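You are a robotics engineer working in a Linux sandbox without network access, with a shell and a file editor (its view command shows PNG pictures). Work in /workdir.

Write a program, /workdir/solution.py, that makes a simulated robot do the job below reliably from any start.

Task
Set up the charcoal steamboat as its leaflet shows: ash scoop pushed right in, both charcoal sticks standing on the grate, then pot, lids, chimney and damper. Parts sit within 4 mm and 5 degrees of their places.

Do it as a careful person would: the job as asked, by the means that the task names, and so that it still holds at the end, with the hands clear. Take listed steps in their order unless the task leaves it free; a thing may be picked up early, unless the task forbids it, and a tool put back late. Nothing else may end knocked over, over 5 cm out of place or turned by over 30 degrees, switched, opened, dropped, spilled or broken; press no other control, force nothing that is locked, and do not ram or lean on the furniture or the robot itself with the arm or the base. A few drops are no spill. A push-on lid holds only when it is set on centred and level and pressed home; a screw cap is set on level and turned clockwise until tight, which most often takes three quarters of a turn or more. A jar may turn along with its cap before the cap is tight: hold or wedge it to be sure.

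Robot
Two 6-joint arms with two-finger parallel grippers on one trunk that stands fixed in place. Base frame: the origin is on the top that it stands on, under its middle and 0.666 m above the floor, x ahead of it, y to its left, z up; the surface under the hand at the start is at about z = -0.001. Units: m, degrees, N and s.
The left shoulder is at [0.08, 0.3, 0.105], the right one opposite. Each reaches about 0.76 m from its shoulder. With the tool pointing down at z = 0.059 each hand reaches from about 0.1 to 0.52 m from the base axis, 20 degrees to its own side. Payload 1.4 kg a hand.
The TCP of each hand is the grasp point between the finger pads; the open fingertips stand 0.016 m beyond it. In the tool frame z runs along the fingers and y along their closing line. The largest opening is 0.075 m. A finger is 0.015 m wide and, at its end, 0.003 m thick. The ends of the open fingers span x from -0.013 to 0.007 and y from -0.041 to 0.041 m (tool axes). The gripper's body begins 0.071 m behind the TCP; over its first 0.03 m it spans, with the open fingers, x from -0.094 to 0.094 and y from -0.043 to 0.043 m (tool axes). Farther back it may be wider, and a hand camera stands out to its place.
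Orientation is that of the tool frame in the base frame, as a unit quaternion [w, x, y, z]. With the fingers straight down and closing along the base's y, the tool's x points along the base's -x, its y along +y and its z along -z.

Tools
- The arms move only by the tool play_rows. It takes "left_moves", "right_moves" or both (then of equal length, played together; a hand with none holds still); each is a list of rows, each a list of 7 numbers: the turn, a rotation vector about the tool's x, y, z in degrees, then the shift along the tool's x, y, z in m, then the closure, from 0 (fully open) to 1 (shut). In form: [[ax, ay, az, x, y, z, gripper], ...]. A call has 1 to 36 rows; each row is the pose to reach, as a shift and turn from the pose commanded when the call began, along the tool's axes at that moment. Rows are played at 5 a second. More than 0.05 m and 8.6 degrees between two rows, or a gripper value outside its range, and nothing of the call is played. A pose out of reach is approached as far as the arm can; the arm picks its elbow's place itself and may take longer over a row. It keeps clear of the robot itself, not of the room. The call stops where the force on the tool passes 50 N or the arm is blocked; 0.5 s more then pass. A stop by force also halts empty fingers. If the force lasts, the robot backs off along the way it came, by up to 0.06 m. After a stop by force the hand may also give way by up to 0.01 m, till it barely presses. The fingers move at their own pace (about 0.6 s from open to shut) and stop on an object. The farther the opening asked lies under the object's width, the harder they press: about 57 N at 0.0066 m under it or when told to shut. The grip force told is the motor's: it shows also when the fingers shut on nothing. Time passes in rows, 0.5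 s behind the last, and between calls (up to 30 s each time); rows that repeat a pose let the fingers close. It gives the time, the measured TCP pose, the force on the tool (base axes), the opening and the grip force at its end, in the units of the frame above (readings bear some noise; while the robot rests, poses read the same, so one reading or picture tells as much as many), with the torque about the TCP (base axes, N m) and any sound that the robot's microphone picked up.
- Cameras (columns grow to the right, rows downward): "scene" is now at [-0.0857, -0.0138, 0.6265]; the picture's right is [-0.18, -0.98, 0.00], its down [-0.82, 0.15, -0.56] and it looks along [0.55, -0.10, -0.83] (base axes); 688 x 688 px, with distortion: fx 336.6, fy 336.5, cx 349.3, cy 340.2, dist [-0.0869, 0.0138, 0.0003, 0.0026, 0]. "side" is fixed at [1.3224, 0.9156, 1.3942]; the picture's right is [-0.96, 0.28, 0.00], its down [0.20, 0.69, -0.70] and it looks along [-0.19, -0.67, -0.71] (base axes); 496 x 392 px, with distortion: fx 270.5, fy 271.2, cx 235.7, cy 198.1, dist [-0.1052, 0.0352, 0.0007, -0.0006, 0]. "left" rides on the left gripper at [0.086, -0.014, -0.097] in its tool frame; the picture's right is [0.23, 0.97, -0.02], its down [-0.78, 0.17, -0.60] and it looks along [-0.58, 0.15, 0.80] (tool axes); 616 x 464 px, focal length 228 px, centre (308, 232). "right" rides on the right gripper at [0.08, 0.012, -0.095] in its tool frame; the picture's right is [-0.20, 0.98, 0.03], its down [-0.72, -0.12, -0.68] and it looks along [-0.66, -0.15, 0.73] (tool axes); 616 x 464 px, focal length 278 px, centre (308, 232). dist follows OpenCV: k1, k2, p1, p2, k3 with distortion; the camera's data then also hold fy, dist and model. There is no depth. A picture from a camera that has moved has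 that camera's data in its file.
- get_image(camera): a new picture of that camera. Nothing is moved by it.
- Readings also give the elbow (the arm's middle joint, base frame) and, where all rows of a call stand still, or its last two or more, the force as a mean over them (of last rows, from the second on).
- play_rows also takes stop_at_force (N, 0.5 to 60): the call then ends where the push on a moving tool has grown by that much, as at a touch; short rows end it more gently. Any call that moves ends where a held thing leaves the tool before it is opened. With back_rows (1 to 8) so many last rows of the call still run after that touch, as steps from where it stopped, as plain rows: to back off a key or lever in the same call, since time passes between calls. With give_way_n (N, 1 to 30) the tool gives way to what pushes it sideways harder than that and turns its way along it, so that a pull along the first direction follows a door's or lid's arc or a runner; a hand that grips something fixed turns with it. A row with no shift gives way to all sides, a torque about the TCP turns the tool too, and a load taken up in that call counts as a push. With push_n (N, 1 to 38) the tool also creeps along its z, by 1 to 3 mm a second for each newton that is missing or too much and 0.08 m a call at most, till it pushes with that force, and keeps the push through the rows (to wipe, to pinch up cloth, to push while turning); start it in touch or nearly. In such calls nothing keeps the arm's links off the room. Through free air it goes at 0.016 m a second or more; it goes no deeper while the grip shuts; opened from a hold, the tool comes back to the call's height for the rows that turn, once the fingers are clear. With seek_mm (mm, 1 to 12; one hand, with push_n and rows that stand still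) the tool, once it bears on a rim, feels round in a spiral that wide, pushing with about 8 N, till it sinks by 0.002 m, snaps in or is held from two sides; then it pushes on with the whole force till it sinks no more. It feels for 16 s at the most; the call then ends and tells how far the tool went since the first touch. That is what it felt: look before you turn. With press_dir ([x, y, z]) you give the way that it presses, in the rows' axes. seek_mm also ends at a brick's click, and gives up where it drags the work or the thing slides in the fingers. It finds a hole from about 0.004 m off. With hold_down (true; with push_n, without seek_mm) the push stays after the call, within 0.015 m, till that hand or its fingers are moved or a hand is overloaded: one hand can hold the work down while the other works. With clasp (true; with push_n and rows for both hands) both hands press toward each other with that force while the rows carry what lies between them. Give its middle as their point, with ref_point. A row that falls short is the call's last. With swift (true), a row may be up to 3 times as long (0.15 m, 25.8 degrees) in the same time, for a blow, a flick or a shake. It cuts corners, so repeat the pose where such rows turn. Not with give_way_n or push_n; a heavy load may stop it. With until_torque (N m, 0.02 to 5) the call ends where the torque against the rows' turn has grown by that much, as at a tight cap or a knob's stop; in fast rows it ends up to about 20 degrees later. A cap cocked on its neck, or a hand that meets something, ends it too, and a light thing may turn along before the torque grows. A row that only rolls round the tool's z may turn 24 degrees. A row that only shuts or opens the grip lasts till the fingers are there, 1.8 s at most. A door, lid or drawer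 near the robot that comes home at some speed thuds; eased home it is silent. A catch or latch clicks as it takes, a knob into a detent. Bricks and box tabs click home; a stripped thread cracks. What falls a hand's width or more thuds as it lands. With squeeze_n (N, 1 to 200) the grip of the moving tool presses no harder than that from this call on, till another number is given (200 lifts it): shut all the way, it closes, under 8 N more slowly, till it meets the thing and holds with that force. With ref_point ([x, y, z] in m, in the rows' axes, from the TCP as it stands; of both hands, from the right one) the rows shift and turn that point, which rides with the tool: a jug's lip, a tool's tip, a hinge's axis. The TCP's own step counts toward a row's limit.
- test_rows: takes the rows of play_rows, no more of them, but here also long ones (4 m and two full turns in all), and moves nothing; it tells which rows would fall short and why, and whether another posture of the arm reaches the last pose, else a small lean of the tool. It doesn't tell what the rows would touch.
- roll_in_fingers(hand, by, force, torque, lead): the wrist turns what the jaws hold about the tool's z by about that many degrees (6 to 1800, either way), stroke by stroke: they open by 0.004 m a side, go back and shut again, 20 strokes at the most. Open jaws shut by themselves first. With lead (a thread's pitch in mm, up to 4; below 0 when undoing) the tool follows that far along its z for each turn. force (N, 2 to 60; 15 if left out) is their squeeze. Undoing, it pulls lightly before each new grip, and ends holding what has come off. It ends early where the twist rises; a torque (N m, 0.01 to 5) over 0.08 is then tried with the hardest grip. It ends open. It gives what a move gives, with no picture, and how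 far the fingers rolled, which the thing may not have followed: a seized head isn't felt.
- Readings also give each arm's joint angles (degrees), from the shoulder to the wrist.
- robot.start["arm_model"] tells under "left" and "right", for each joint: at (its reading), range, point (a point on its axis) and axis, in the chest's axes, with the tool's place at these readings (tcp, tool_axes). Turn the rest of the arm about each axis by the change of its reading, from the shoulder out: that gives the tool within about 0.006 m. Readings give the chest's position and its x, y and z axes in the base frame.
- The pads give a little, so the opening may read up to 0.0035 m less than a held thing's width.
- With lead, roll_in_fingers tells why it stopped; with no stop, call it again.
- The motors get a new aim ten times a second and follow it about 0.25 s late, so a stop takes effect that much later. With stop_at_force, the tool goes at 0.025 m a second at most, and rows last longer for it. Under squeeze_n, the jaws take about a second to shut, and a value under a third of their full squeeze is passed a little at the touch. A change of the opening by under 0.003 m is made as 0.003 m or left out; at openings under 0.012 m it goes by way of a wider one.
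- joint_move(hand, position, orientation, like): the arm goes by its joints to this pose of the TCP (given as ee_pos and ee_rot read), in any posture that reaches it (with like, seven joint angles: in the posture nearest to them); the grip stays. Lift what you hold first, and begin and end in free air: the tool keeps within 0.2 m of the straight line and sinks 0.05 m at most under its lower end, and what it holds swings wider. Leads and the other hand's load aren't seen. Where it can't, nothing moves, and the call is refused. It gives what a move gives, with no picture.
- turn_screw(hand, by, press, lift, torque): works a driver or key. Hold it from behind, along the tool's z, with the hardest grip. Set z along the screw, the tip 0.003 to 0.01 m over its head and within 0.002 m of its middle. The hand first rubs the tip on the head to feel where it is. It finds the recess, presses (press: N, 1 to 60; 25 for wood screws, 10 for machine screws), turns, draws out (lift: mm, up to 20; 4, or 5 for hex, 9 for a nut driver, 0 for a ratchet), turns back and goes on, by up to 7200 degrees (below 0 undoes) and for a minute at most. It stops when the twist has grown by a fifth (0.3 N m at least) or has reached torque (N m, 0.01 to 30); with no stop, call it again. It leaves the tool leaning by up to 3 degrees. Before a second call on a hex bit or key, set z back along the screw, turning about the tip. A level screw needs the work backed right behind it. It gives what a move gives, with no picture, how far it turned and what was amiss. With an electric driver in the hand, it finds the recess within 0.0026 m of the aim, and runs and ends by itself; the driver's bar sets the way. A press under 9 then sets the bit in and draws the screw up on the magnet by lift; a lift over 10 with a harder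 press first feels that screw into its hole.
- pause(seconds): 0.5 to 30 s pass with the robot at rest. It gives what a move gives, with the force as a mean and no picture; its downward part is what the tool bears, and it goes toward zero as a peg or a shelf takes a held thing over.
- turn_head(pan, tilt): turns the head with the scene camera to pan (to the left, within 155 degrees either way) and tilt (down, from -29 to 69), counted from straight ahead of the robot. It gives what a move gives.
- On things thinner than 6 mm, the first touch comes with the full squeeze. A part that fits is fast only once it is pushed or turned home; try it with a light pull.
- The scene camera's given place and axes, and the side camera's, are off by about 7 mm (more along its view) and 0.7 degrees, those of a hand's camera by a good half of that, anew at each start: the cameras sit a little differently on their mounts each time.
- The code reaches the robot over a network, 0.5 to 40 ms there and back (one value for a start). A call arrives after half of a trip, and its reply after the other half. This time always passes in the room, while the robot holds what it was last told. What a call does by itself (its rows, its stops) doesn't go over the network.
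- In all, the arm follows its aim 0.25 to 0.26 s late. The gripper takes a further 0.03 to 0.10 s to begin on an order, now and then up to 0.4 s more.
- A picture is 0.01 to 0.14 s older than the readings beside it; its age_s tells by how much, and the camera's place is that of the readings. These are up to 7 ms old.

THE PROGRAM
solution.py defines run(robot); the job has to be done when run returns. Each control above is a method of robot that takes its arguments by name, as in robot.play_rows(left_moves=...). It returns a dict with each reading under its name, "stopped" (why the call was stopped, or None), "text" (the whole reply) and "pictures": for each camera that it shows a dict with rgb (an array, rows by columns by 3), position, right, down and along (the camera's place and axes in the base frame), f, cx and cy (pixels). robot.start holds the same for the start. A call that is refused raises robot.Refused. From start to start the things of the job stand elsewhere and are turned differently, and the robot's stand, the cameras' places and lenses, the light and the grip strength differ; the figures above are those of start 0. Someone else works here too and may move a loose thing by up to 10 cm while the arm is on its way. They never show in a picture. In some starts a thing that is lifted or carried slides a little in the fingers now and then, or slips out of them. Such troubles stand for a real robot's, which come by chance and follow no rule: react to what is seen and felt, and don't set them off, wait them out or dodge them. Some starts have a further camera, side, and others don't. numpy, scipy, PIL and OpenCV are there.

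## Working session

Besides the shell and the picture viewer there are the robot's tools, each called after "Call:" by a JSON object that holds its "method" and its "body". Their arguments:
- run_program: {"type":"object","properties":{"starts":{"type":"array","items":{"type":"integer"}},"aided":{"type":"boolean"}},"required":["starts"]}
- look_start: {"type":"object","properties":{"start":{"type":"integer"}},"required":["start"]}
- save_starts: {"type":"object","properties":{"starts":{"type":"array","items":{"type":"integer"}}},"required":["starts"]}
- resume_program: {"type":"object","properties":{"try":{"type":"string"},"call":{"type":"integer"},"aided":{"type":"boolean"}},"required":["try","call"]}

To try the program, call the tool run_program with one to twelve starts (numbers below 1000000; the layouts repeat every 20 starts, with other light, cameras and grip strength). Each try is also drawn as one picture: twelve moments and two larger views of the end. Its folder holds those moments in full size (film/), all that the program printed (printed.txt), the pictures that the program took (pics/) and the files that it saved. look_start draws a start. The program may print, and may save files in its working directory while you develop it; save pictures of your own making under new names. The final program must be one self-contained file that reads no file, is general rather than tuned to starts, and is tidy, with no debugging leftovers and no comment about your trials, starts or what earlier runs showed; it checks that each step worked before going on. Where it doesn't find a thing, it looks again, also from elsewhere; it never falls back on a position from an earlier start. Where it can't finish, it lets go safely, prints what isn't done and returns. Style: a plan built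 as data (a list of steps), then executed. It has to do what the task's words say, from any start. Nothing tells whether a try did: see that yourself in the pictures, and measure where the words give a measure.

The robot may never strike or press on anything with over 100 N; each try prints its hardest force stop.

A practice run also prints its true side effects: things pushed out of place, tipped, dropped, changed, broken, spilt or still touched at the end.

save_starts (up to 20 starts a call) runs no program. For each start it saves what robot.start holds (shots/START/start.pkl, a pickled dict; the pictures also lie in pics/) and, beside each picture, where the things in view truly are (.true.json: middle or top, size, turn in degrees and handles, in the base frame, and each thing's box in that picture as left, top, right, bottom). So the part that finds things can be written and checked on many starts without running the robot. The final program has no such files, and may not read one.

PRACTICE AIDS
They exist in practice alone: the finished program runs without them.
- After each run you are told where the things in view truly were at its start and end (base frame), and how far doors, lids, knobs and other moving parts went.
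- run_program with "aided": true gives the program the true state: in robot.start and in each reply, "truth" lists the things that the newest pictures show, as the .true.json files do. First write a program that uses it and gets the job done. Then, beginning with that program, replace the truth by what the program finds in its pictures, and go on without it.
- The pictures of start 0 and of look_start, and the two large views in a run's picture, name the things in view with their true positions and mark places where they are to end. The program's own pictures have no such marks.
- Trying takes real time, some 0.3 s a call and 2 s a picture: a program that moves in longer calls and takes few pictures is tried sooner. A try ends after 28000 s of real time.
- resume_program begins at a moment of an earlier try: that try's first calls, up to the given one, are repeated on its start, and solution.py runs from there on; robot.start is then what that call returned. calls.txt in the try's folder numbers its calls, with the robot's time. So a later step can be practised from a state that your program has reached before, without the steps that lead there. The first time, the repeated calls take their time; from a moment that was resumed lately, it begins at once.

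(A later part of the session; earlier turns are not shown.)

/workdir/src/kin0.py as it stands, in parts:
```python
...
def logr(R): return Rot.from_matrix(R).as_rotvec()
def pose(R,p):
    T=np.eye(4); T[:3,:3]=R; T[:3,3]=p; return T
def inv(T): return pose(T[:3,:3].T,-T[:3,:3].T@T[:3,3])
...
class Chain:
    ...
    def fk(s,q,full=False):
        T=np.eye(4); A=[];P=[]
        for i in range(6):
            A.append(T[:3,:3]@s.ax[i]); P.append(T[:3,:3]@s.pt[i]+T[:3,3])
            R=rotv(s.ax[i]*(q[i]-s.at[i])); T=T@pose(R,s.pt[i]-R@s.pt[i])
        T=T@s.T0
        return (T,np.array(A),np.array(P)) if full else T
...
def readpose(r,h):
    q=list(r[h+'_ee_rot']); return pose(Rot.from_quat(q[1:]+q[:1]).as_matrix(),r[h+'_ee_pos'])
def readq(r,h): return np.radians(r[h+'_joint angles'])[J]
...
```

```bash
cd /workdir; ls runs runs/002_start0 runs/002_start0/pics | head -80; cut -c1-700 runs/002_start0/printed.txt; head -c 1200 runs/002_start0/calls.txt
```

```text
runs:
002_start0

runs/002_start0:
calls.txt
film
film.png
log.pkl
pics
printed.txt
solution.py

runs/002_start0/pics:
000_left.json
000_left.png
000_right.json
000_right.png
000_scene.json
000_scene.png
000_side.json
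000_side.png
002_left.json
002_left.png
004_left.json
004_left.png
006_left.json
006_left.png
009_left.json
009_left.png
011_left.json
011_left.png
014_left.json
014_left.png
016_left.json
016_left.png
018_right.json
018_right.png
020_right.json
020_right.png
023_right.json
023_right.png
025_right.json
025_right.png
028_right.json
028_right.png
030_right.json
030_right.png
032_right.json
032_right.png
034_right.json
034_right.png
037_right.json
037_right.png
039_right.json
039_right.png
042_right.json
042_right.png
044_right.json
044_right.png
['Refused', 'start']
clock: 1.7
left_ee_pos: [0.3305, 0.2816, 0.2173]
left_ee_rot: [0.13, 0.035, 0.991, -0.006]
left_ft_force: [3.2, -0.6, 2.5]
left_moment: [0.05, 0.02, 0.03]
left_opening: 0.075
left_gripper_force: 0.0
left_joint angles: [3.8, -0.8, 0.0, 83.2, 82.6, 89.8, -0.2]
left_elbow: [0.076, 0.2989, 0.369]
right_ee_pos: [0.3995, -0.2969, 0.1309]
right_ee_rot: [0.003, 0.002, 1.0, 0.003]
right_ft_force: [-0.3, 0.7, -0.4]
right_moment: [0.0, 0.04, 0.01]
right_opening: 0.075
right_gripper_force: 0.1
right_joint angles: [0.3, 24.8, 0.0, 72.8, 82.0, 89.7, 0.5]
right_elbow: [0.1909, -0.2989, 0.3452]
left joints allow a turn about the tool's z of: [120.0, -120.0]
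chest position: [0.0, 0.0, 0.1051]
chest axes: [[1.0, 0.0, 0.0], [0.0, 1.0, 0.0], [0.0, 0.0, 1.0]]
head pan, tilt: [-10.5, 56.1] 1.3531997203826904 ['stopped', 'text', 'clock', 'left_ee_pos', 'left_ee_rot', 'left_ft_force', 'left_moment', 'left_opening', 'left_gripper_force', 'left_joint angles', 'left_elbow', 'right_ee_pos', 'right_ee_rot', 'right_ft_force', 'right_moment', 'right_opening', 'right_gripper_force', 'right_joint angles', 'right_elbow', "left joints allow a turn about the tool's z of", 'chest position', 'chest axes', 'head pan, tilt', 'truth', 'pictures']
taken ['stopped', 'text', 'taken', 'truth', 'pictures']
0 left [0.33 0.28 0.22] dp [ 0.5  1.6 -2.7] dr [-0.16  0.06  0.17] [3.2, -0.6, 2.5] None [] 1.7 0.8
1 left [0.3  0.15 0.17] dp [-0.7  0.4  1.2] dr [ 0.13 -0.39 -0.15] [-1.5, 1.1, -1.0] None [] 3.4 0.5
2 left [0.25 0.1  0.1 ] dp [0.5 0.1 0.9] dr [ 0.15  0.06 -0.3 ] [0.5, -0.8, 2.0] None [] 4.7 0.4
3 left [0.22 0.2  0.1 ] dp [ 1.3 -0.6 -1.3] dr [ 0.13 -0.39  0.07] [3.0, -1.7, 1.3] None [] 6.2 0.7
4 left [0.22 0.2  0.1 ] dp [-0.3  0.2 -0.4] dr [ 0.15 -0.43 -0.44] [1.7, -2.2, 1.4] None [] 9.2 0.5
unreachable [0.22, 0.2, 0.12] -20 -70 0.009428608164735713
5 left [0.3  0.15 0.17] dp [-1.5 -0.4 -0.7] dr [ 0.08 -0.14  0.43] [-0.2, 0.2, -1.6] None [] 12.1 0.7
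unreachable [0.42, 0.13, 0.15] 0 0 0.07858949507699291
unreachable [0.42, 0.13, 0.15] 0 80 0.016509204064973707
unreachable [0.42, 0.13, 0.15] 0 -80 0.016501694368657886
6 left [0.33 0.3  0.22] dp [-2.   3.6 -0.2] dr [0.42 0.18 0.29] [1.1, 0.0, -1.2] None [] 14.1 0.5
7 right [ 0.33 -0.28  0.22] dp [-1.   0.9  0.2] dr [-0.01 -0.06  0.27] [2.5, -0.1, 1.3] None [] 15.6 0.4
8 right [ 0.3  -0.2   0.17] dp [-0.4  0.7 -0.1] dr [-0.2  -0.16 -0.02] [-4.3, -1.4, -2.8] None [] 16.9 0.4
9 right [ 0.3  -0.21  0.08] dp [-0.9  0.7  0.7] dr [-0.09 -0.13  0.29] [-0.8, 0.1, 1.1] None [] 18.3 0.8
10 right [ 0.27 -0.21  0.08] dp [-0.4 -0.1 -0.3] dr [-0.07 -0.09 -0.21] [2.4, 1.4, 0.7] None [] 21.6 0.5
11 right [ 0.3  -0.1   0.13] dp [ 0.2 -0.5 -1.2] dr [0.   0.   0.33] [3.7, 2.0, 0.6] None [] 24.4 0.8
12 right [ 0.25 -0.08  0.11] dp [ 0.1 -1.5 -0.3] dr [-0.11  0.12  0.47] [-1.6, -2.1, 0.3] None [] 26.4 0.5
13 right [ 0.2  -0.08  0.05] dp [ 1.7 -0.7  1.1] dr [-0.35  0.34  0.39] [1.4, 2.0, 0.5] None [] 27.7 0.4
14 right [ 0.22 -0.08  0.13] dp [0.3 1.1 0.7] dr [ 0.24 -0.34 -0.3 ] [-3.2, -2.6, -1.9] None [] 29.0 0.5
unreachable [0.45, -0.12, 0.11] 0 -20 0.07824243595255495
15 right [ 0.48 -0.12  0.16] dp [-2.9  3.4 -0.3] dr [0.31 0.16 0.04] [-1.6, -1.1, 0.3] None [] 31.8 0.8
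unreachable [0.52, -0.2, 0.14] 15 0 0.0020230274009681772
unreachable [0.52, -0.11, 0.14] 15 0 0.022319641329628312
unreachable [0.52, -0.02, 0.15] 15 0 0.051784074451288305
16 right [ 0.4  -0.2   0.16] dp [ 0.3  1.  -0.6] dr [-0.1  -0.22 -0.35] [6.2, 2.4, 1.8] None [] 33.4 0.5
17 right [ 0.42 -0.33  0.08] dp [-0.9  0.7  0.2] dr [-0.38 -0.17  0.5 ] [2.3, 0.3, 1.6] None [] 36.8 0.8
18 right [ 0.27 -0.35  0.08] dp [0.  0.2 1.5] dr [-0.07  0.35 -0.5 ] [3.4, 0.1, 0.6] None [] 39.1 0.5
{'stopped': None, 'text': 'right hand would fall short: row 1, 2 (row 1: joint 4 at its end (1 is at the shoulder); short by 0.101 m and 0.0 degrees; no clear posture reaches the last pose from here)', 'right hand would fall short': 'row 1, 2 (row 1: joint 4 at its end (1 is at the shoulder); short by 0.101 m and 0.0 degrees; no clear posture reaches the last pose from here)', 'truth': [{'name': 'ash scoop', 'centre': [0.269, -0.216, 0.022], 'size': [0.036, 0.115, 0.024], 'yaw': 79.0, 'tilt': 0, 'foot_top_z': [0.01, 0.034]}, {'name': 'fire grate', 'centre': [0.273, 0.08, 0.03], 'size': [0.081, 0.081, 0.04], 'yaw': -53.0, 'tilt': 0, 'foot_top_z': [0.01, 0.05]}, {'name': 'charcoal stick', 'cen
1 1.7 s play_rows
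2 1.7 s get_image
3 3.4 s play_rows
4 3.4 s get_image
5 4.7 s play_rows
6 4.7 s get_image
7 6.2 s play_rows
8 6.3 s get_image
9 9.2 s play_rows
10 9.2 s get_image
11 12.1 s play_rows
12 12.1 s get_image
13 14.1 s play_rows
14 14.1 s get_image
15 15.6 s play_rows
16 15.6 s get_image
17 16.9 s play_rows
18 16.9 s get_image
19 18.3 s play_rows
20 18.3 s get_image
21 21.6 s play_rows
22 21.6 s get_image
23 24.4 s play_rows
24 24.4 s get_image
25 26.4 s play_rows
26 26.4 s get_image
27 27.7 s play_rows
28 27.7 s get_image
29 29.0 s play_rows
30 29.0 s get_image
31 31.8 s play_rows
32 31.8 s get_image
33 33.4 s play_rows
34 33.4 s get_image
35 36.8 s play_rows
36 36.8 s get_image
37 39.1 s play_rows
38 39.1 s get_image
39 39.1 s test_rows
```

```bash
cd /workdir; cat > mont.py <<'E'
import sys,cv2,pickle,numpy as np
def mont(ims,out,cols=3,labels=None,scale=1):
    ims=[np.ascontiguousarray(i) for i in ims]
    if scale!=1: ims=[cv2.resize(i,None,fx=scale,fy=scale,interpolation=cv2.INTER_AREA if scale<1 else cv2.INTER_CUBIC) for i in ims]
    h,w=ims[0].shape[:2]
    ims=[i if i.shape[:2]==(h,w) else cv2.resize(i,(w,h)) for i in ims]
    if labels is not None:
        for i,l in zip(ims,labels): cv2.putText(i,str(l),(5,h-10),0,0.6,(0,255,255),2)
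    while len(ims)%cols: ims.append(np.zeros_like(ims[0]))
    cv2.imwrite(out,np.vstack([np.hstack(ims[i:i+cols]) for i in range(0,len(ims),cols)]))
if __name__=='__main__':
    st,log=pickle.load(open(sys.argv[1],'rb'))
    idx=list(map(int,sys.argv[3:]))
    mont([log[i]['im']['pictures'][log[i]['h']]['rgb'][::-1,::-1,::-1] for i in idx],sys.argv[2],3,idx)
E
python3 mont.py runs/002_start0/log.pkl v/a.png 0 1 2 3 4 7 8 9 10;python3 mont.py runs/002_start0/log.pkl v/b.png 11 12 13 14 15 16 17 18
```

```text
(no output)
```

View /workdir/v/a.png

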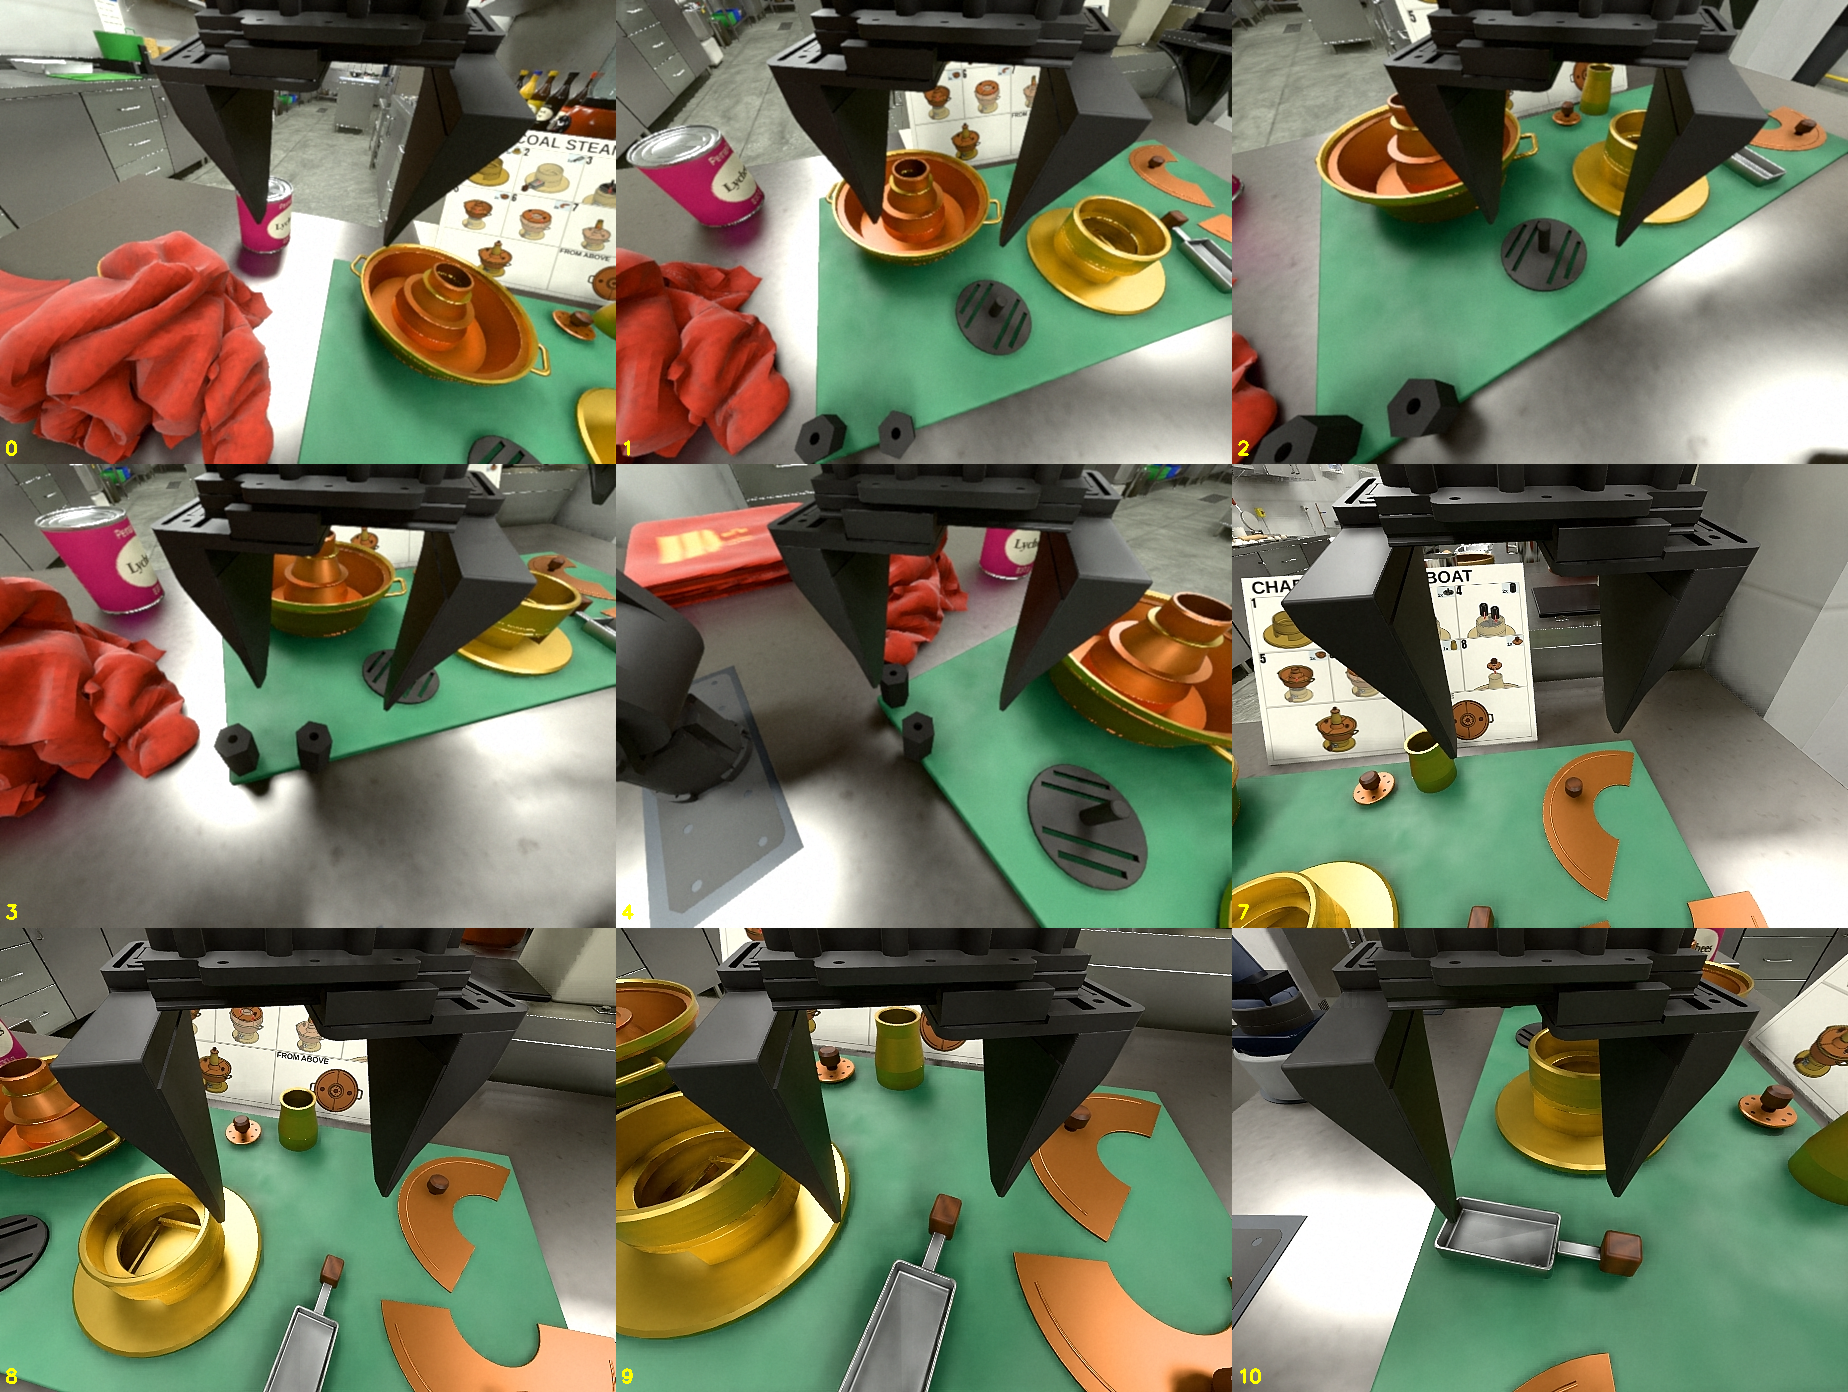

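View /workdir/v/b.png

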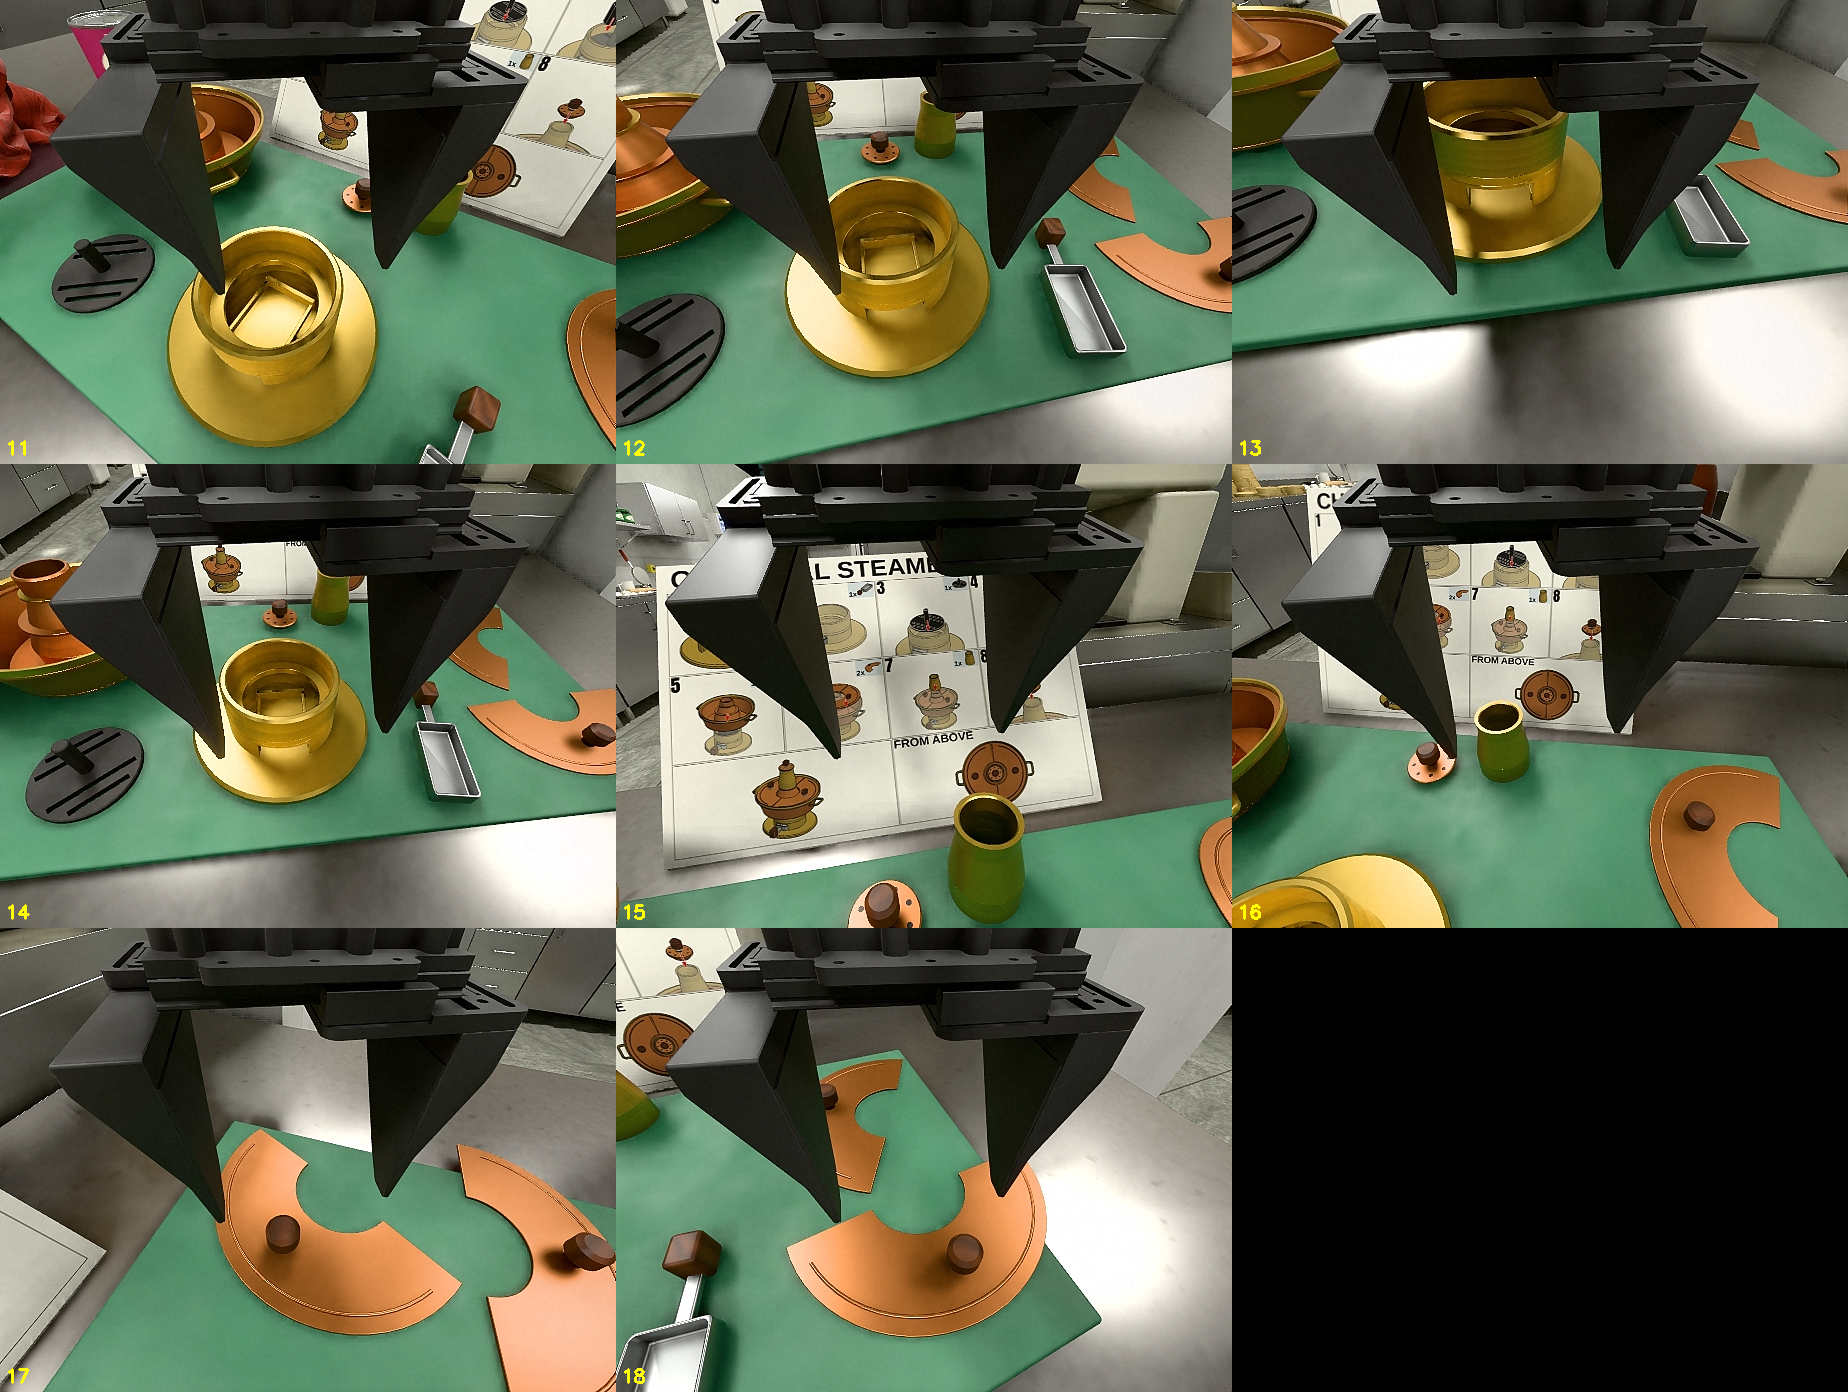

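```bash
cd /workdir; cat > t1.py <<'E'
exec(open('src/kin0.py').read())
np.set_printoptions(precision=4,suppress=True,linewidth=200)
for s in (0,1,7,19):
  d=pickle.load(open(f'shots/{s}/start.pkl','rb'))
  for h in ('left','right'):
    ch=Chain(d['arm_model'][h],np.array(d['chest position']))
    T,A,P=ch.fk(np.radians([0,0,90,90,90,0]),True)
    if s==0: print(A,P,T)
    print(h,P[1:,[0,2]].ravel(),T[:3,3])
st,log=pickle.load(open('runs/002_start0/log.pkl','rb'))
for l in log:
    h=l['h'];ch=Chain(st['arm_model'][h],np.array(st['chest position']))
    D=inv(ch.fk(readq(l['r'],h)))@readpose(l['r'],h)
    p=l['im']['pictures'][h]; C=pose(np.array([p['right'],p['down'],p['along']]).T,p['position'])
    X=inv(ch.fk(readq(l['r'],h)))@C
    print(h,D[:3,3]*1000,np.degrees(logr(D[:3,:3])),X[:3,3]*1000,np.degrees(logr(X[:3,:3])))
print(log[3]['im']['truth'][0], log[3]['im']['taken'])
import json
for s in range(20):
    t={th['name']:th for th in json.load(open(f'shots/{s}/pics/000_scene.true.json'))['things']}
    a=t['steamboat pot']['size'][0]/.25; b=t['steamboat pot']['size'][2]/.11
    row=np.concatenate([np.array(t[n]['size'])/[a,a,b]*1000 for n in ['steamboat stand','ash scoop','fire grate','charcoal stick','steamboat pot','half lid','chimney','damper','steamboat board']])
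    rows=row[None] if s==0 else np.vstack([rows,row])
    print(round(a,3),round(b,3),end=' | ')
print(); print(rows.mean(0).reshape(-1,3)); print(rows.std(0))
E
python3 t1.py
```

```text
[[ 0.      0.     -1.    ]
 [-0.      1.      0.    ]
 [-0.      1.     -0.    ]
 [-0.      1.      0.    ]
 [ 1.      0.     -0.    ]
 [-0.     -0.0001  1.    ]] [[0.06   0.3    0.0642]
 [0.08   0.3    0.1051]
 [0.0799 0.3    0.3692]
 [0.3249 0.3    0.4291]
 [0.3645 0.3    0.3551]
 [0.325  0.3    0.3198]] [[-1.     -0.0001 -0.      0.281 ]
 [-0.0001  1.      0.0001  0.3   ]
 [ 0.      0.0001 -1.      0.1888]
 [ 0.      0.      0.      1.    ]]
left [0.08   0.1051 0.0799 0.3692 0.3249 0.4291 0.3645 0.3551 0.325  0.3198] [0.281  0.3    0.1888]
[[ 0.      0.      1.    ]
 [ 0.      1.      0.    ]
 [ 0.      1.     -0.    ]
 [ 0.      1.      0.    ]
 [-1.      0.      0.0001]
 [-0.      0.0001 -1.    ]] [[ 0.06   -0.3     0.0642]
 [ 0.08   -0.3     0.1051]
 [ 0.08   -0.3     0.3692]
 [ 0.325  -0.2999  0.4292]
 [ 0.3644 -0.3     0.3551]
 [ 0.325  -0.3     0.3199]] [[-1.      0.0001 -0.      0.2809]
 [ 0.0001  1.      0.0001 -0.3   ]
 [ 0.      0.0001 -1.      0.1889]
 [ 0.      0.      0.      1.    ]]
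right [0.08   0.1051 0.08   0.3692 0.325  0.4292 0.3644 0.3551 0.325  0.3199] [ 0.2809 -0.3     0.1889]
left [0.0799 0.105  0.0799 0.369  0.3249 0.429  0.3645 0.3551 0.3249 0.3197] [0.2809 0.3001 0.1888]
right [0.0799 0.105  0.0799 0.3691 0.3249 0.429  0.3644 0.355  0.3248 0.3197] [ 0.2809 -0.2999  0.1888]
left [0.0801 0.1051 0.08   0.3692 0.3251 0.4291 0.3646 0.3552 0.325  0.3198] [0.281  0.2998 0.1888]
right [0.0801 0.1051 0.0801 0.3692 0.3251 0.4292 0.3646 0.3551 0.3251 0.3199] [ 0.2811 -0.3002  0.1888]
left [0.08   0.1051 0.08   0.3691 0.3249 0.4292 0.3645 0.3552 0.325  0.3199] [0.281  0.3    0.1888]
right [0.08   0.1051 0.08   0.3691 0.325  0.4291 0.3645 0.3551 0.325  0.3198] [ 0.281  -0.3     0.1889]
left [-0.1519 -0.0097  0.1986] [0.0284 0.047  0.0214] [ 86.7797 -13.3012 -97.0829] [-31.6229 -23.4892  74.1971]
left [ 0.1444  0.051  -0.1876] [-0.0112 -0.0678 -0.0357] [ 86.9578 -13.4159 -97.3623] [-31.6532 -23.463   74.2426]
left [ 0.0532 -0.2344 -0.1651] [ 0.1442  0.0484 -0.0211] [ 86.9632 -13.3591 -97.4574] [-31.5409 -23.4666  74.176 ]
left [-0.1846 -0.1505  0.1194] [-0.0116  0.0321  0.1445] [ 87.1151 -13.2421 -97.1102] [-31.6115 -23.5118  74.2815]
left [-0.1743 -0.3998  0.2839] [ 0.0509 -0.0183 -0.0521] [ 86.733  -13.871  -97.3266] [-31.5698 -23.4367  74.1911]
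left [-0.163  -0.305   0.1815] [ 0.0607  0.1219 -0.0181] [ 87.0898 -13.6867 -96.973 ] [-31.5304 -23.4716  74.3084]
left [ 0.1642  0.4085 -0.0097] [ 0.0233 -0.0219  0.0239] [ 86.8929 -12.9374 -97.6026] [-31.61   -23.4743  74.2262]
right [-0.0111 -0.2419 -0.2259] [ 0.0205  0.0388 -0.0124] [ 79.609   11.469  -95.1408] [-29.6228 -38.9028  95.3799]
right [-0.1711  0.1988  0.1941] [-0.047   0.0327 -0.0007] [ 79.2601  11.7174 -94.9053] [-29.6005 -38.8978  95.3399]
right [ 0.3994 -0.0319  0.4401] [-0.061   0.1069 -0.0487] [ 79.4559  11.7191 -94.5754] [-29.5074 -38.7887  95.3777]
right [-0.0578 -0.118  -0.1421] [ 0.0411 -0.0008  0.1126] [ 79.4094  11.5092 -95.0227] [-29.561  -38.9674  95.4289]
right [ 0.1854 -0.1435  0.5383] [0.0047 0.0986 0.0643] [ 79.6216  11.4835 -94.5976] [-29.4941 -38.828   95.454 ]
right [-0.1178  0.067  -0.0124] [-0.0193 -0.0344  0.0407] [ 79.0917  11.5271 -94.9342] [-29.5984 -38.9333  95.4113]
right [-0.0379  0.1903 -0.0661] [-0.033   0.0145 -0.1199] [ 79.3496  11.668  -94.6858] [-29.6746 -38.9137  95.3153]
right [-0.3955 -0.0838  0.1403] [-0.0067 -0.1386  0.0274] [ 78.9975  11.4324 -95.1131] [-29.627  -38.9404  95.3866]
right [ 0.2125 -0.2074  0.2502] [-0.0127  0.0604  0.0611] [ 79.3261  11.1694 -94.5363] [-29.5452 -38.936   95.4229]
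right [0.071  0.0891 0.2701] [-0.0385  0.0231  0.0254] [ 79.445   11.7192 -94.5267] [-29.5373 -38.8379  95.4118]
right [-0.0349 -0.0064  0.2232] [-0.0006 -0.0559 -0.0377] [ 79.3415  11.375  -94.4756] [-29.6354 -38.8366  95.374 ]
right [ 0.1998 -0.0094  0.4152] [-0.0414  0.1279 -0.0082] [ 79.4737  11.4407 -94.7495] [-29.5504 -38.8548  95.3543]
{'name': 'ash scoop', 'centre': [0.269, -0.216, 0.022], 'size': [0.036, 0.115, 0.024], 'yaw': 79.0, 'tilt': 0, 'foot_top_z': [0.01, 0.034]} 
0.948 0.864 | 1.016 1.009 | 0.988 0.936 | 0.952 0.982 | 0.916 0.927 | 1.036 1.145 | 0.976 1.018 | 0.956 0.855 | 1.028 1.036 | 1.072 1.064 | 1.012 1.018 | 1.036 1.218 | 0.94 1.0 | 0.916 0.873 | 0.928 1.009 | 1.084 1.0 | 0.904 0.855 | 1.06 0.964 | 0.912 0.873 | 1.008 0.873 | 
[[169.5888 169.5888  74.147 ]
 [ 38.5479 121.3367  27.313 ]
 [ 85.7869  85.7869  46.7749]
 [ 25.0942  28.8474  42.8887]
 [250.     206.2089 110.    ]
 [194.4769  96.3482  26.3958]
 [ 53.9366  53.9366  73.1713]
 [ 48.1992  48.1992  35.0502]
 [720.9258 327.2739  11.5504]]
[ 0.4039  0.4039  0.3891  0.2601  0.3153  0.3138  0.3287  0.3287  0.2874  0.2727  0.328   0.3337  0.      0.3283  0.      0.2956  0.2775  0.3124  0.32    0.32    0.3706  0.282   0.282   0.3191
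 29.3897 13.9341  0.6427]
```

```bash
cd /workdir; cat > src/kin1.py <<'E'
import numpy as np, cv2, pickle, time
from scipy.spatial.transform import Rotation as Rot
def rotv(v): return cv2.Rodrigues(np.asarray(v,float))[0]
def logr(R): return Rot.from_matrix(R).as_rotvec()
def pose(R=np.eye(3),p=(0,0,0)):
    T=np.eye(4); T[:3,:3]=R; T[:3,3]=p; return T
def inv(T): return pose(T[:3,:3].T,-T[:3,:3].T@T[:3,3])
def rz(a): return rotv([0,0,a])
def ry(a): return rotv([0,a,0])
def rx(a): return rotv([a,0,0])
DEG=np.pi/180
DOWN=np.diag([-1.,1,-1])
BASE={'left':np.array([.06,.3,.105]),'right':np.array([.06,-.3,.105])}
LIM=np.radians([[-148,148],[-88,118],[-88,85],[-178,-2],[-88,88],[-118,118]])
LINK=np.array([[0,0,0],[.02,0,0],[0,0,.264],[.245,0,.06],[0,0,-.074],[0,0,0]])
AX=np.eye(3)[[2,1,1,1,0,2]]
TOOL=pose(DOWN,[-.044,0,-.1662])
def fk(h,q,full=False):
    T=pose(p=BASE[h]); F=[]
    for i in range(6):
        T=T@pose(rotv(AX[i]*q[i]),LINK[i]); F.append(T)
    return (T@TOOL,F) if full else T@TOOL
def ik(h,T):
    W=T@inv(TOOL); w=W[:3,3]-BASE[h]; az=np.arctan2(w[1],w[0])
    M=rz(-az)@W[:3,:3]
    ph=np.arctan2(M[0,2],M[2,2]); q5=-np.arcsin(np.clip(M[1,2],-1,1)); q6=np.arctan2(M[1,0],M[1,1])
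    r=np.hypot(w[0],w[1])-.02+.074*np.sin(ph); z=w[2]+.074*np.cos(ph)
    a,b,d=.264,np.hypot(.245,.06),np.hypot(r,z)
    q2=np.arctan2(r,z)-np.arccos(np.clip((a*a+d*d-b*b)/(2*a*d),-1,1))
    q3=np.pi/2-np.arccos(np.clip((a*a+b*b-d*d)/(2*a*b),-1,1))+np.arctan2(.06,.245)
    q=np.array([az,q2,q3,ph-q2-q3,q5,q6])
    return q,min((q-LIM[:,0]).min(),(LIM[:,1]-q).min(),(a+b-d)*10)/DEG
def readpose(r,h):
    q=list(r[h+'_ee_rot']); return pose(Rot.from_quat(q[1:]+q[:1]).as_matrix(),r[h+'_ee_pos'])
def toolR(az,tilt,roll):
    return rz(np.radians(az))@ry(-np.radians(tilt))@rz(np.radians(roll))@DOWN
def azim(h,p): return np.degrees(np.arctan2(p[1]-BASE[h][1],p[0]-BASE[h][0]))
class Arm:
    def __init__(s,robot,h):
        s.robot=robot; s.h=h; st=robot.start
        s.cmd=readpose(st,h); s.g=0.; s.last=st
    def play(s,Ts,**kw):
        for k in range(0,len(Ts),36):
            rows=[]
            for i,T in enumerate(Ts[k:k+36]):
                D=inv(s.cmd)@T
                rows.append([*map(float,np.degrees(logr(D[:3,:3]))),*map(float,D[:3,3]),float(s.g)])
            r=s.robot.play_rows(**{s.h+'_moves':rows},**kw)
            s.cmd=T; s.last=r
            if r['stopped']:
                print('stopped',r['stopped']); s.cmd=readpose(r,s.h); break
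        return r
    def line(s,T,v=0.025,w=6,**kw):
        D=inv(s.cmd)@T; a=logr(D[:3,:3])
        n=int(max(1,np.ceil(np.linalg.norm(D[:3,3])/v),np.ceil(np.degrees(np.linalg.norm(a))/w)))
        return s.play([s.cmd@pose(rotv(a*t),D[:3,3]*t) for t in np.arange(1,n+1)/n],**kw)
    def jmove(s,T,v=0.03,w=7):
        q0=ik(s.h,s.cmd)[0]; q1,m=ik(s.h,T)
        if m<0.5: print('unreachable',T[:3,3],m); return None
        for n in range(1,200):
            Ts=[fk(s.h,q0+(q1-q0)*t) for t in np.linspace(0,1,n+1)]
            if all(np.linalg.norm(a[:3,3]-b[:3,3])<v and np.linalg.norm(logr(a[:3,:3].T@b[:3,:3]))<w*DEG for a,b in zip(Ts,Ts[1:])): break
        return s.play(Ts[1:])
    def T(s,p,tilt=0,roll=0,daz=0): return pose(toolR(azim(s.h,p)+daz,tilt,roll),p)
    def go(s,p,tilt=0,roll=0,daz=0,**kw): return s.jmove(s.T(p,tilt,roll,daz),**kw)
E
cat > t1.py <<'E'
exec(open('src/kin1.py').read())
q=np.array([.3,.2,.1,-.5,.3,.4]); print(ik('left',fk('left',q)))
for roll in (0,90):
  print('roll',roll); rs=np.arange(.08,.66,.05); print('     ',*['%8.2f'%r for r in rs])
  for z in [.015,.04,.08,.12,.16,.2,.24,.28,.32,.36]:
    o=[]
    for r in rs:
        ok=[t for t in range(-70,91) if ik('left',pose(toolR(0,t,roll),[.06+r,.3,z]))[1]>2]
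        o.append('%4d:%-3d'%(ok[0],ok[-1]) if ok else '   -    ')
    print('%.3f'%z,*o)
E
python3 t1.py
```

```text
(array([ 0.3,  0.2,  0.1, -0.5,  0.3,  0.4]), np.float64(26.647889756541176))
roll 0
          0.08     0.13     0.18     0.23     0.28     0.33     0.38     0.43     0.48     0.53     0.58     0.63
0.015  -70:34   -62:44   -49:51   -40:54   -31:61   -23:73   -15:79    -6:83     4:86    16:90    27:90    38:90 
0.040  -70:37   -54:47   -43:59   -34:60   -27:65   -19:76   -12:83    -4:86     6:89    18:90    29:90    40:90 
0.080  -44:42   -36:52   -30:62   -25:71   -19:73   -13:82    -6:89     1:90    10:90    21:90    32:90    43:90 
0.120   -6:42   -16:57   -16:67   -14:82   -10:82    -5:89     0:90     7:90    15:90    26:90    36:90    47:90 
0.160   20:42     3:63    -2:73    -3:87    -1:90     3:90     7:90    13:90    21:90    31:90    41:90    51:90 
0.200   34:42    18:63    11:80     8:90     8:90    11:90    14:90    19:90    27:90    36:90    46:90    56:90 
0.240    -       30:63    22:87    18:90    18:90    19:90    22:90    26:90    34:90    43:90    52:90    61:90 
0.280    -       40:63    32:90    28:90    26:90    27:90    29:90    33:90    41:90    49:90    58:90    67:90 
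0.320    -       48:63    41:90    37:90    35:90    35:90    37:90    41:90    49:90    56:90    64:90    73:90 
0.360    -       55:63    49:90    45:90    43:90    43:90    45:90    50:90    56:90    63:90    71:90    80:90 
roll 90
          0.08     0.13     0.18     0.23     0.28     0.33     0.38     0.43     0.48     0.53     0.58     0.63
0.015  -68:60   -55:90   -46:42   -39:45   -32:53   -26:67   -19:73   -12:77    -4:82     6:87    17:90    29:90 
0.040  -55:60   -46:90   -39:51   -33:51   -28:57   -22:69   -16:77    -9:80    -2:84     8:89    19:90    30:90 
0.080  -21:26   -27:90   -26:64   -24:61   -20:64   -15:74   -10:83    -4:85     2:89    11:90    22:90    33:90 
0.120    -       -7:50   -12:70   -13:71   -11:73    -8:81    -4:89     1:90     7:90    16:90    26:90    37:90 
0.160    -       10:45     1:77    -2:81    -2:82     0:89     3:90     7:90    13:90    21:90    31:90    41:90 
0.200    -       27:38    13:83     8:90     7:90     8:90    10:90    13:90    19:90    26:90    36:90    46:90 
0.240    -        -       24:88    18:90    15:90    15:90    17:90    20:90    25:90    33:90    42:90    51:90 
0.280    -        -       33:90    27:90    24:90    23:90    24:90    27:90    31:90    39:90    48:90    57:90 
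0.320    -        -       42:90    35:90    31:90    30:90    31:90    34:90    38:90    46:90    54:90    64:90 
0.360    -        -       51:90    42:90    39:90    38:90    38:90    41:90    46:90    53:90    61:90    71:90 
```

```bash
cd /workdir; cat > src/e2.py <<'E'
HP=np.array([[x,y,z] for x,y,z in [(0,.04,.016),(0,-.04,.016),(0,0,.016),(0,.05,-.03),(0,-.05,-.03),(-.03,0,-.03)]]+[[x,y,z] for x in(-.095,-.045,0,.05,.1) for y in (-.055,0,.055) for z in (-.07,-.12)]+[[x,y,z] for x in(-.08,-.01) for y in (-.035,.035) for z in (-.16,-.2)])
def run(robot):
    A={h:Arm(robot,h) for h in BASE}; log=[]; rng=np.random.default_rng(1)
    tr=robot.start['truth']
    def clear(T):
        P=HP@T[:3,:3].T+T[:3,3]; c=P[:,2].min()-.012
        c=min(c,np.hypot(P[:,0],P[:,1]).min()-.07,np.hypot(P[:,0]-.06,abs(P[:,1])-.3).min()-.07)
        for t in tr:
            if 'board' in t['name']: continue
            d=P-t['centre']
            if 'size' not in t: c=min(c,np.maximum(np.hypot(d[:,0],d[:,1])-.15,P[:,2]-.13).min()); continue
            if 'leaflet' in t['name']:
                l=d@rz(t['yaw']*DEG); c=min(c,np.max([abs(l[:,0])-t['size'][0]/2,-l[:,1]-t['size'][1]/2+.3*P[:,2],P[:,2]-t['foot_top_z'][1]],0).min()); continue
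            c=min(c,np.maximum(np.hypot(d[:,0],d[:,1])-max(t['size'][:2])/2,P[:,2]-t['foot_top_z'][1]).min())
        return c
    home={h:A[h].T([.25,BASE[h][1],.25],25) for h in A}
    def pathok(h,T0,T1):
        q0,q1=ik(h,T0)[0],ik(h,T1)[0]
        return min(clear(fk(h,q0+(q1-q0)*t)) for t in np.linspace(0,1,16))>.018
    def shot(a,r,tag):
        im=robot.get_image(camera=a.h)
        log.append(dict(h=a.h,cmd=a.cmd.copy(),r={k:v for k,v in r.items() if k!='pictures'},im=im,tag=tag)); print(len(log)-1,a.h,tag)
    for h in A:
        T=A[h].cmd.copy();T[2,3]=.155; A[h].line(T); A[h].jmove(home[h])
    for h,names in (('left',['stand']*6+['pot']*7+['grate']*4+['stick']*3+['damper']*2),('right',['stand']*6+['scoop']*4+['lid']*4+['chimney']*3+['damper']*3+['pot']*2+['leaflet']*6)):
        a=A[h]; p=robot.start['pictures'][h]
        X=inv(readpose(robot.start,h))@pose(np.array([p['right'],p['down'],p['along']]).T,p['position'])
        for k,n in enumerate(names):
            t=[t for t in tr if t['name'].endswith(n)][0]; c=np.array(t['centre'])
            lo={'pot':.2,'stand':.16}.get(n,.11)
            for it in range(4000):
                R=toolR(azim(h,c)+rng.uniform(-25,25),rng.uniform(-25,60),rng.uniform(-115,115)); d=lo+rng.uniform(0,.02+it*.0001)
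                if n=='leaflet':
                    i=k-22; c=np.array(t['centre'])+rz(t['yaw']*DEG)@[[-.11,0,.11][i%3],[-.015,-.05][i//3],[.06,-.02][i//3]]
                    R=toolR(rng.uniform(-10,40),rng.uniform(30,75),rng.uniform(-40,40))
                ray=X[:3,:3]@[rng.uniform(-.2,.2),-rng.uniform(.3,.45),1]
                T=pose(R,c-R@(X[:3,3]+d*ray/np.linalg.norm(ray)))
                if ik(h,T)[1]>3 and clear(T)>.022 and pathok(h,home[h],T): break
            else: print('none',n); continue
            if not pathok(h,a.cmd,T): a.jmove(home[h])
            shot(a,a.jmove(T),n)
        a.jmove(home[h])
    L,R=A['left'],A['right']
    r=R.jmove(pose(toolR(70,55,0),[.25,-.13,.36]))
    for ro,g in ((0,0),(80,0),(-60,1)):
        L.g=g; L.jmove(pose(toolR(-45,10,45+ro),[.28,.07,.19])); shot(R,r,'hand')
    pickle.dump((robot.start,log),open('log.pkl','wb'))
E
cat src/kin1.py src/e2.py > solution.py
```

```text
(no output)
```

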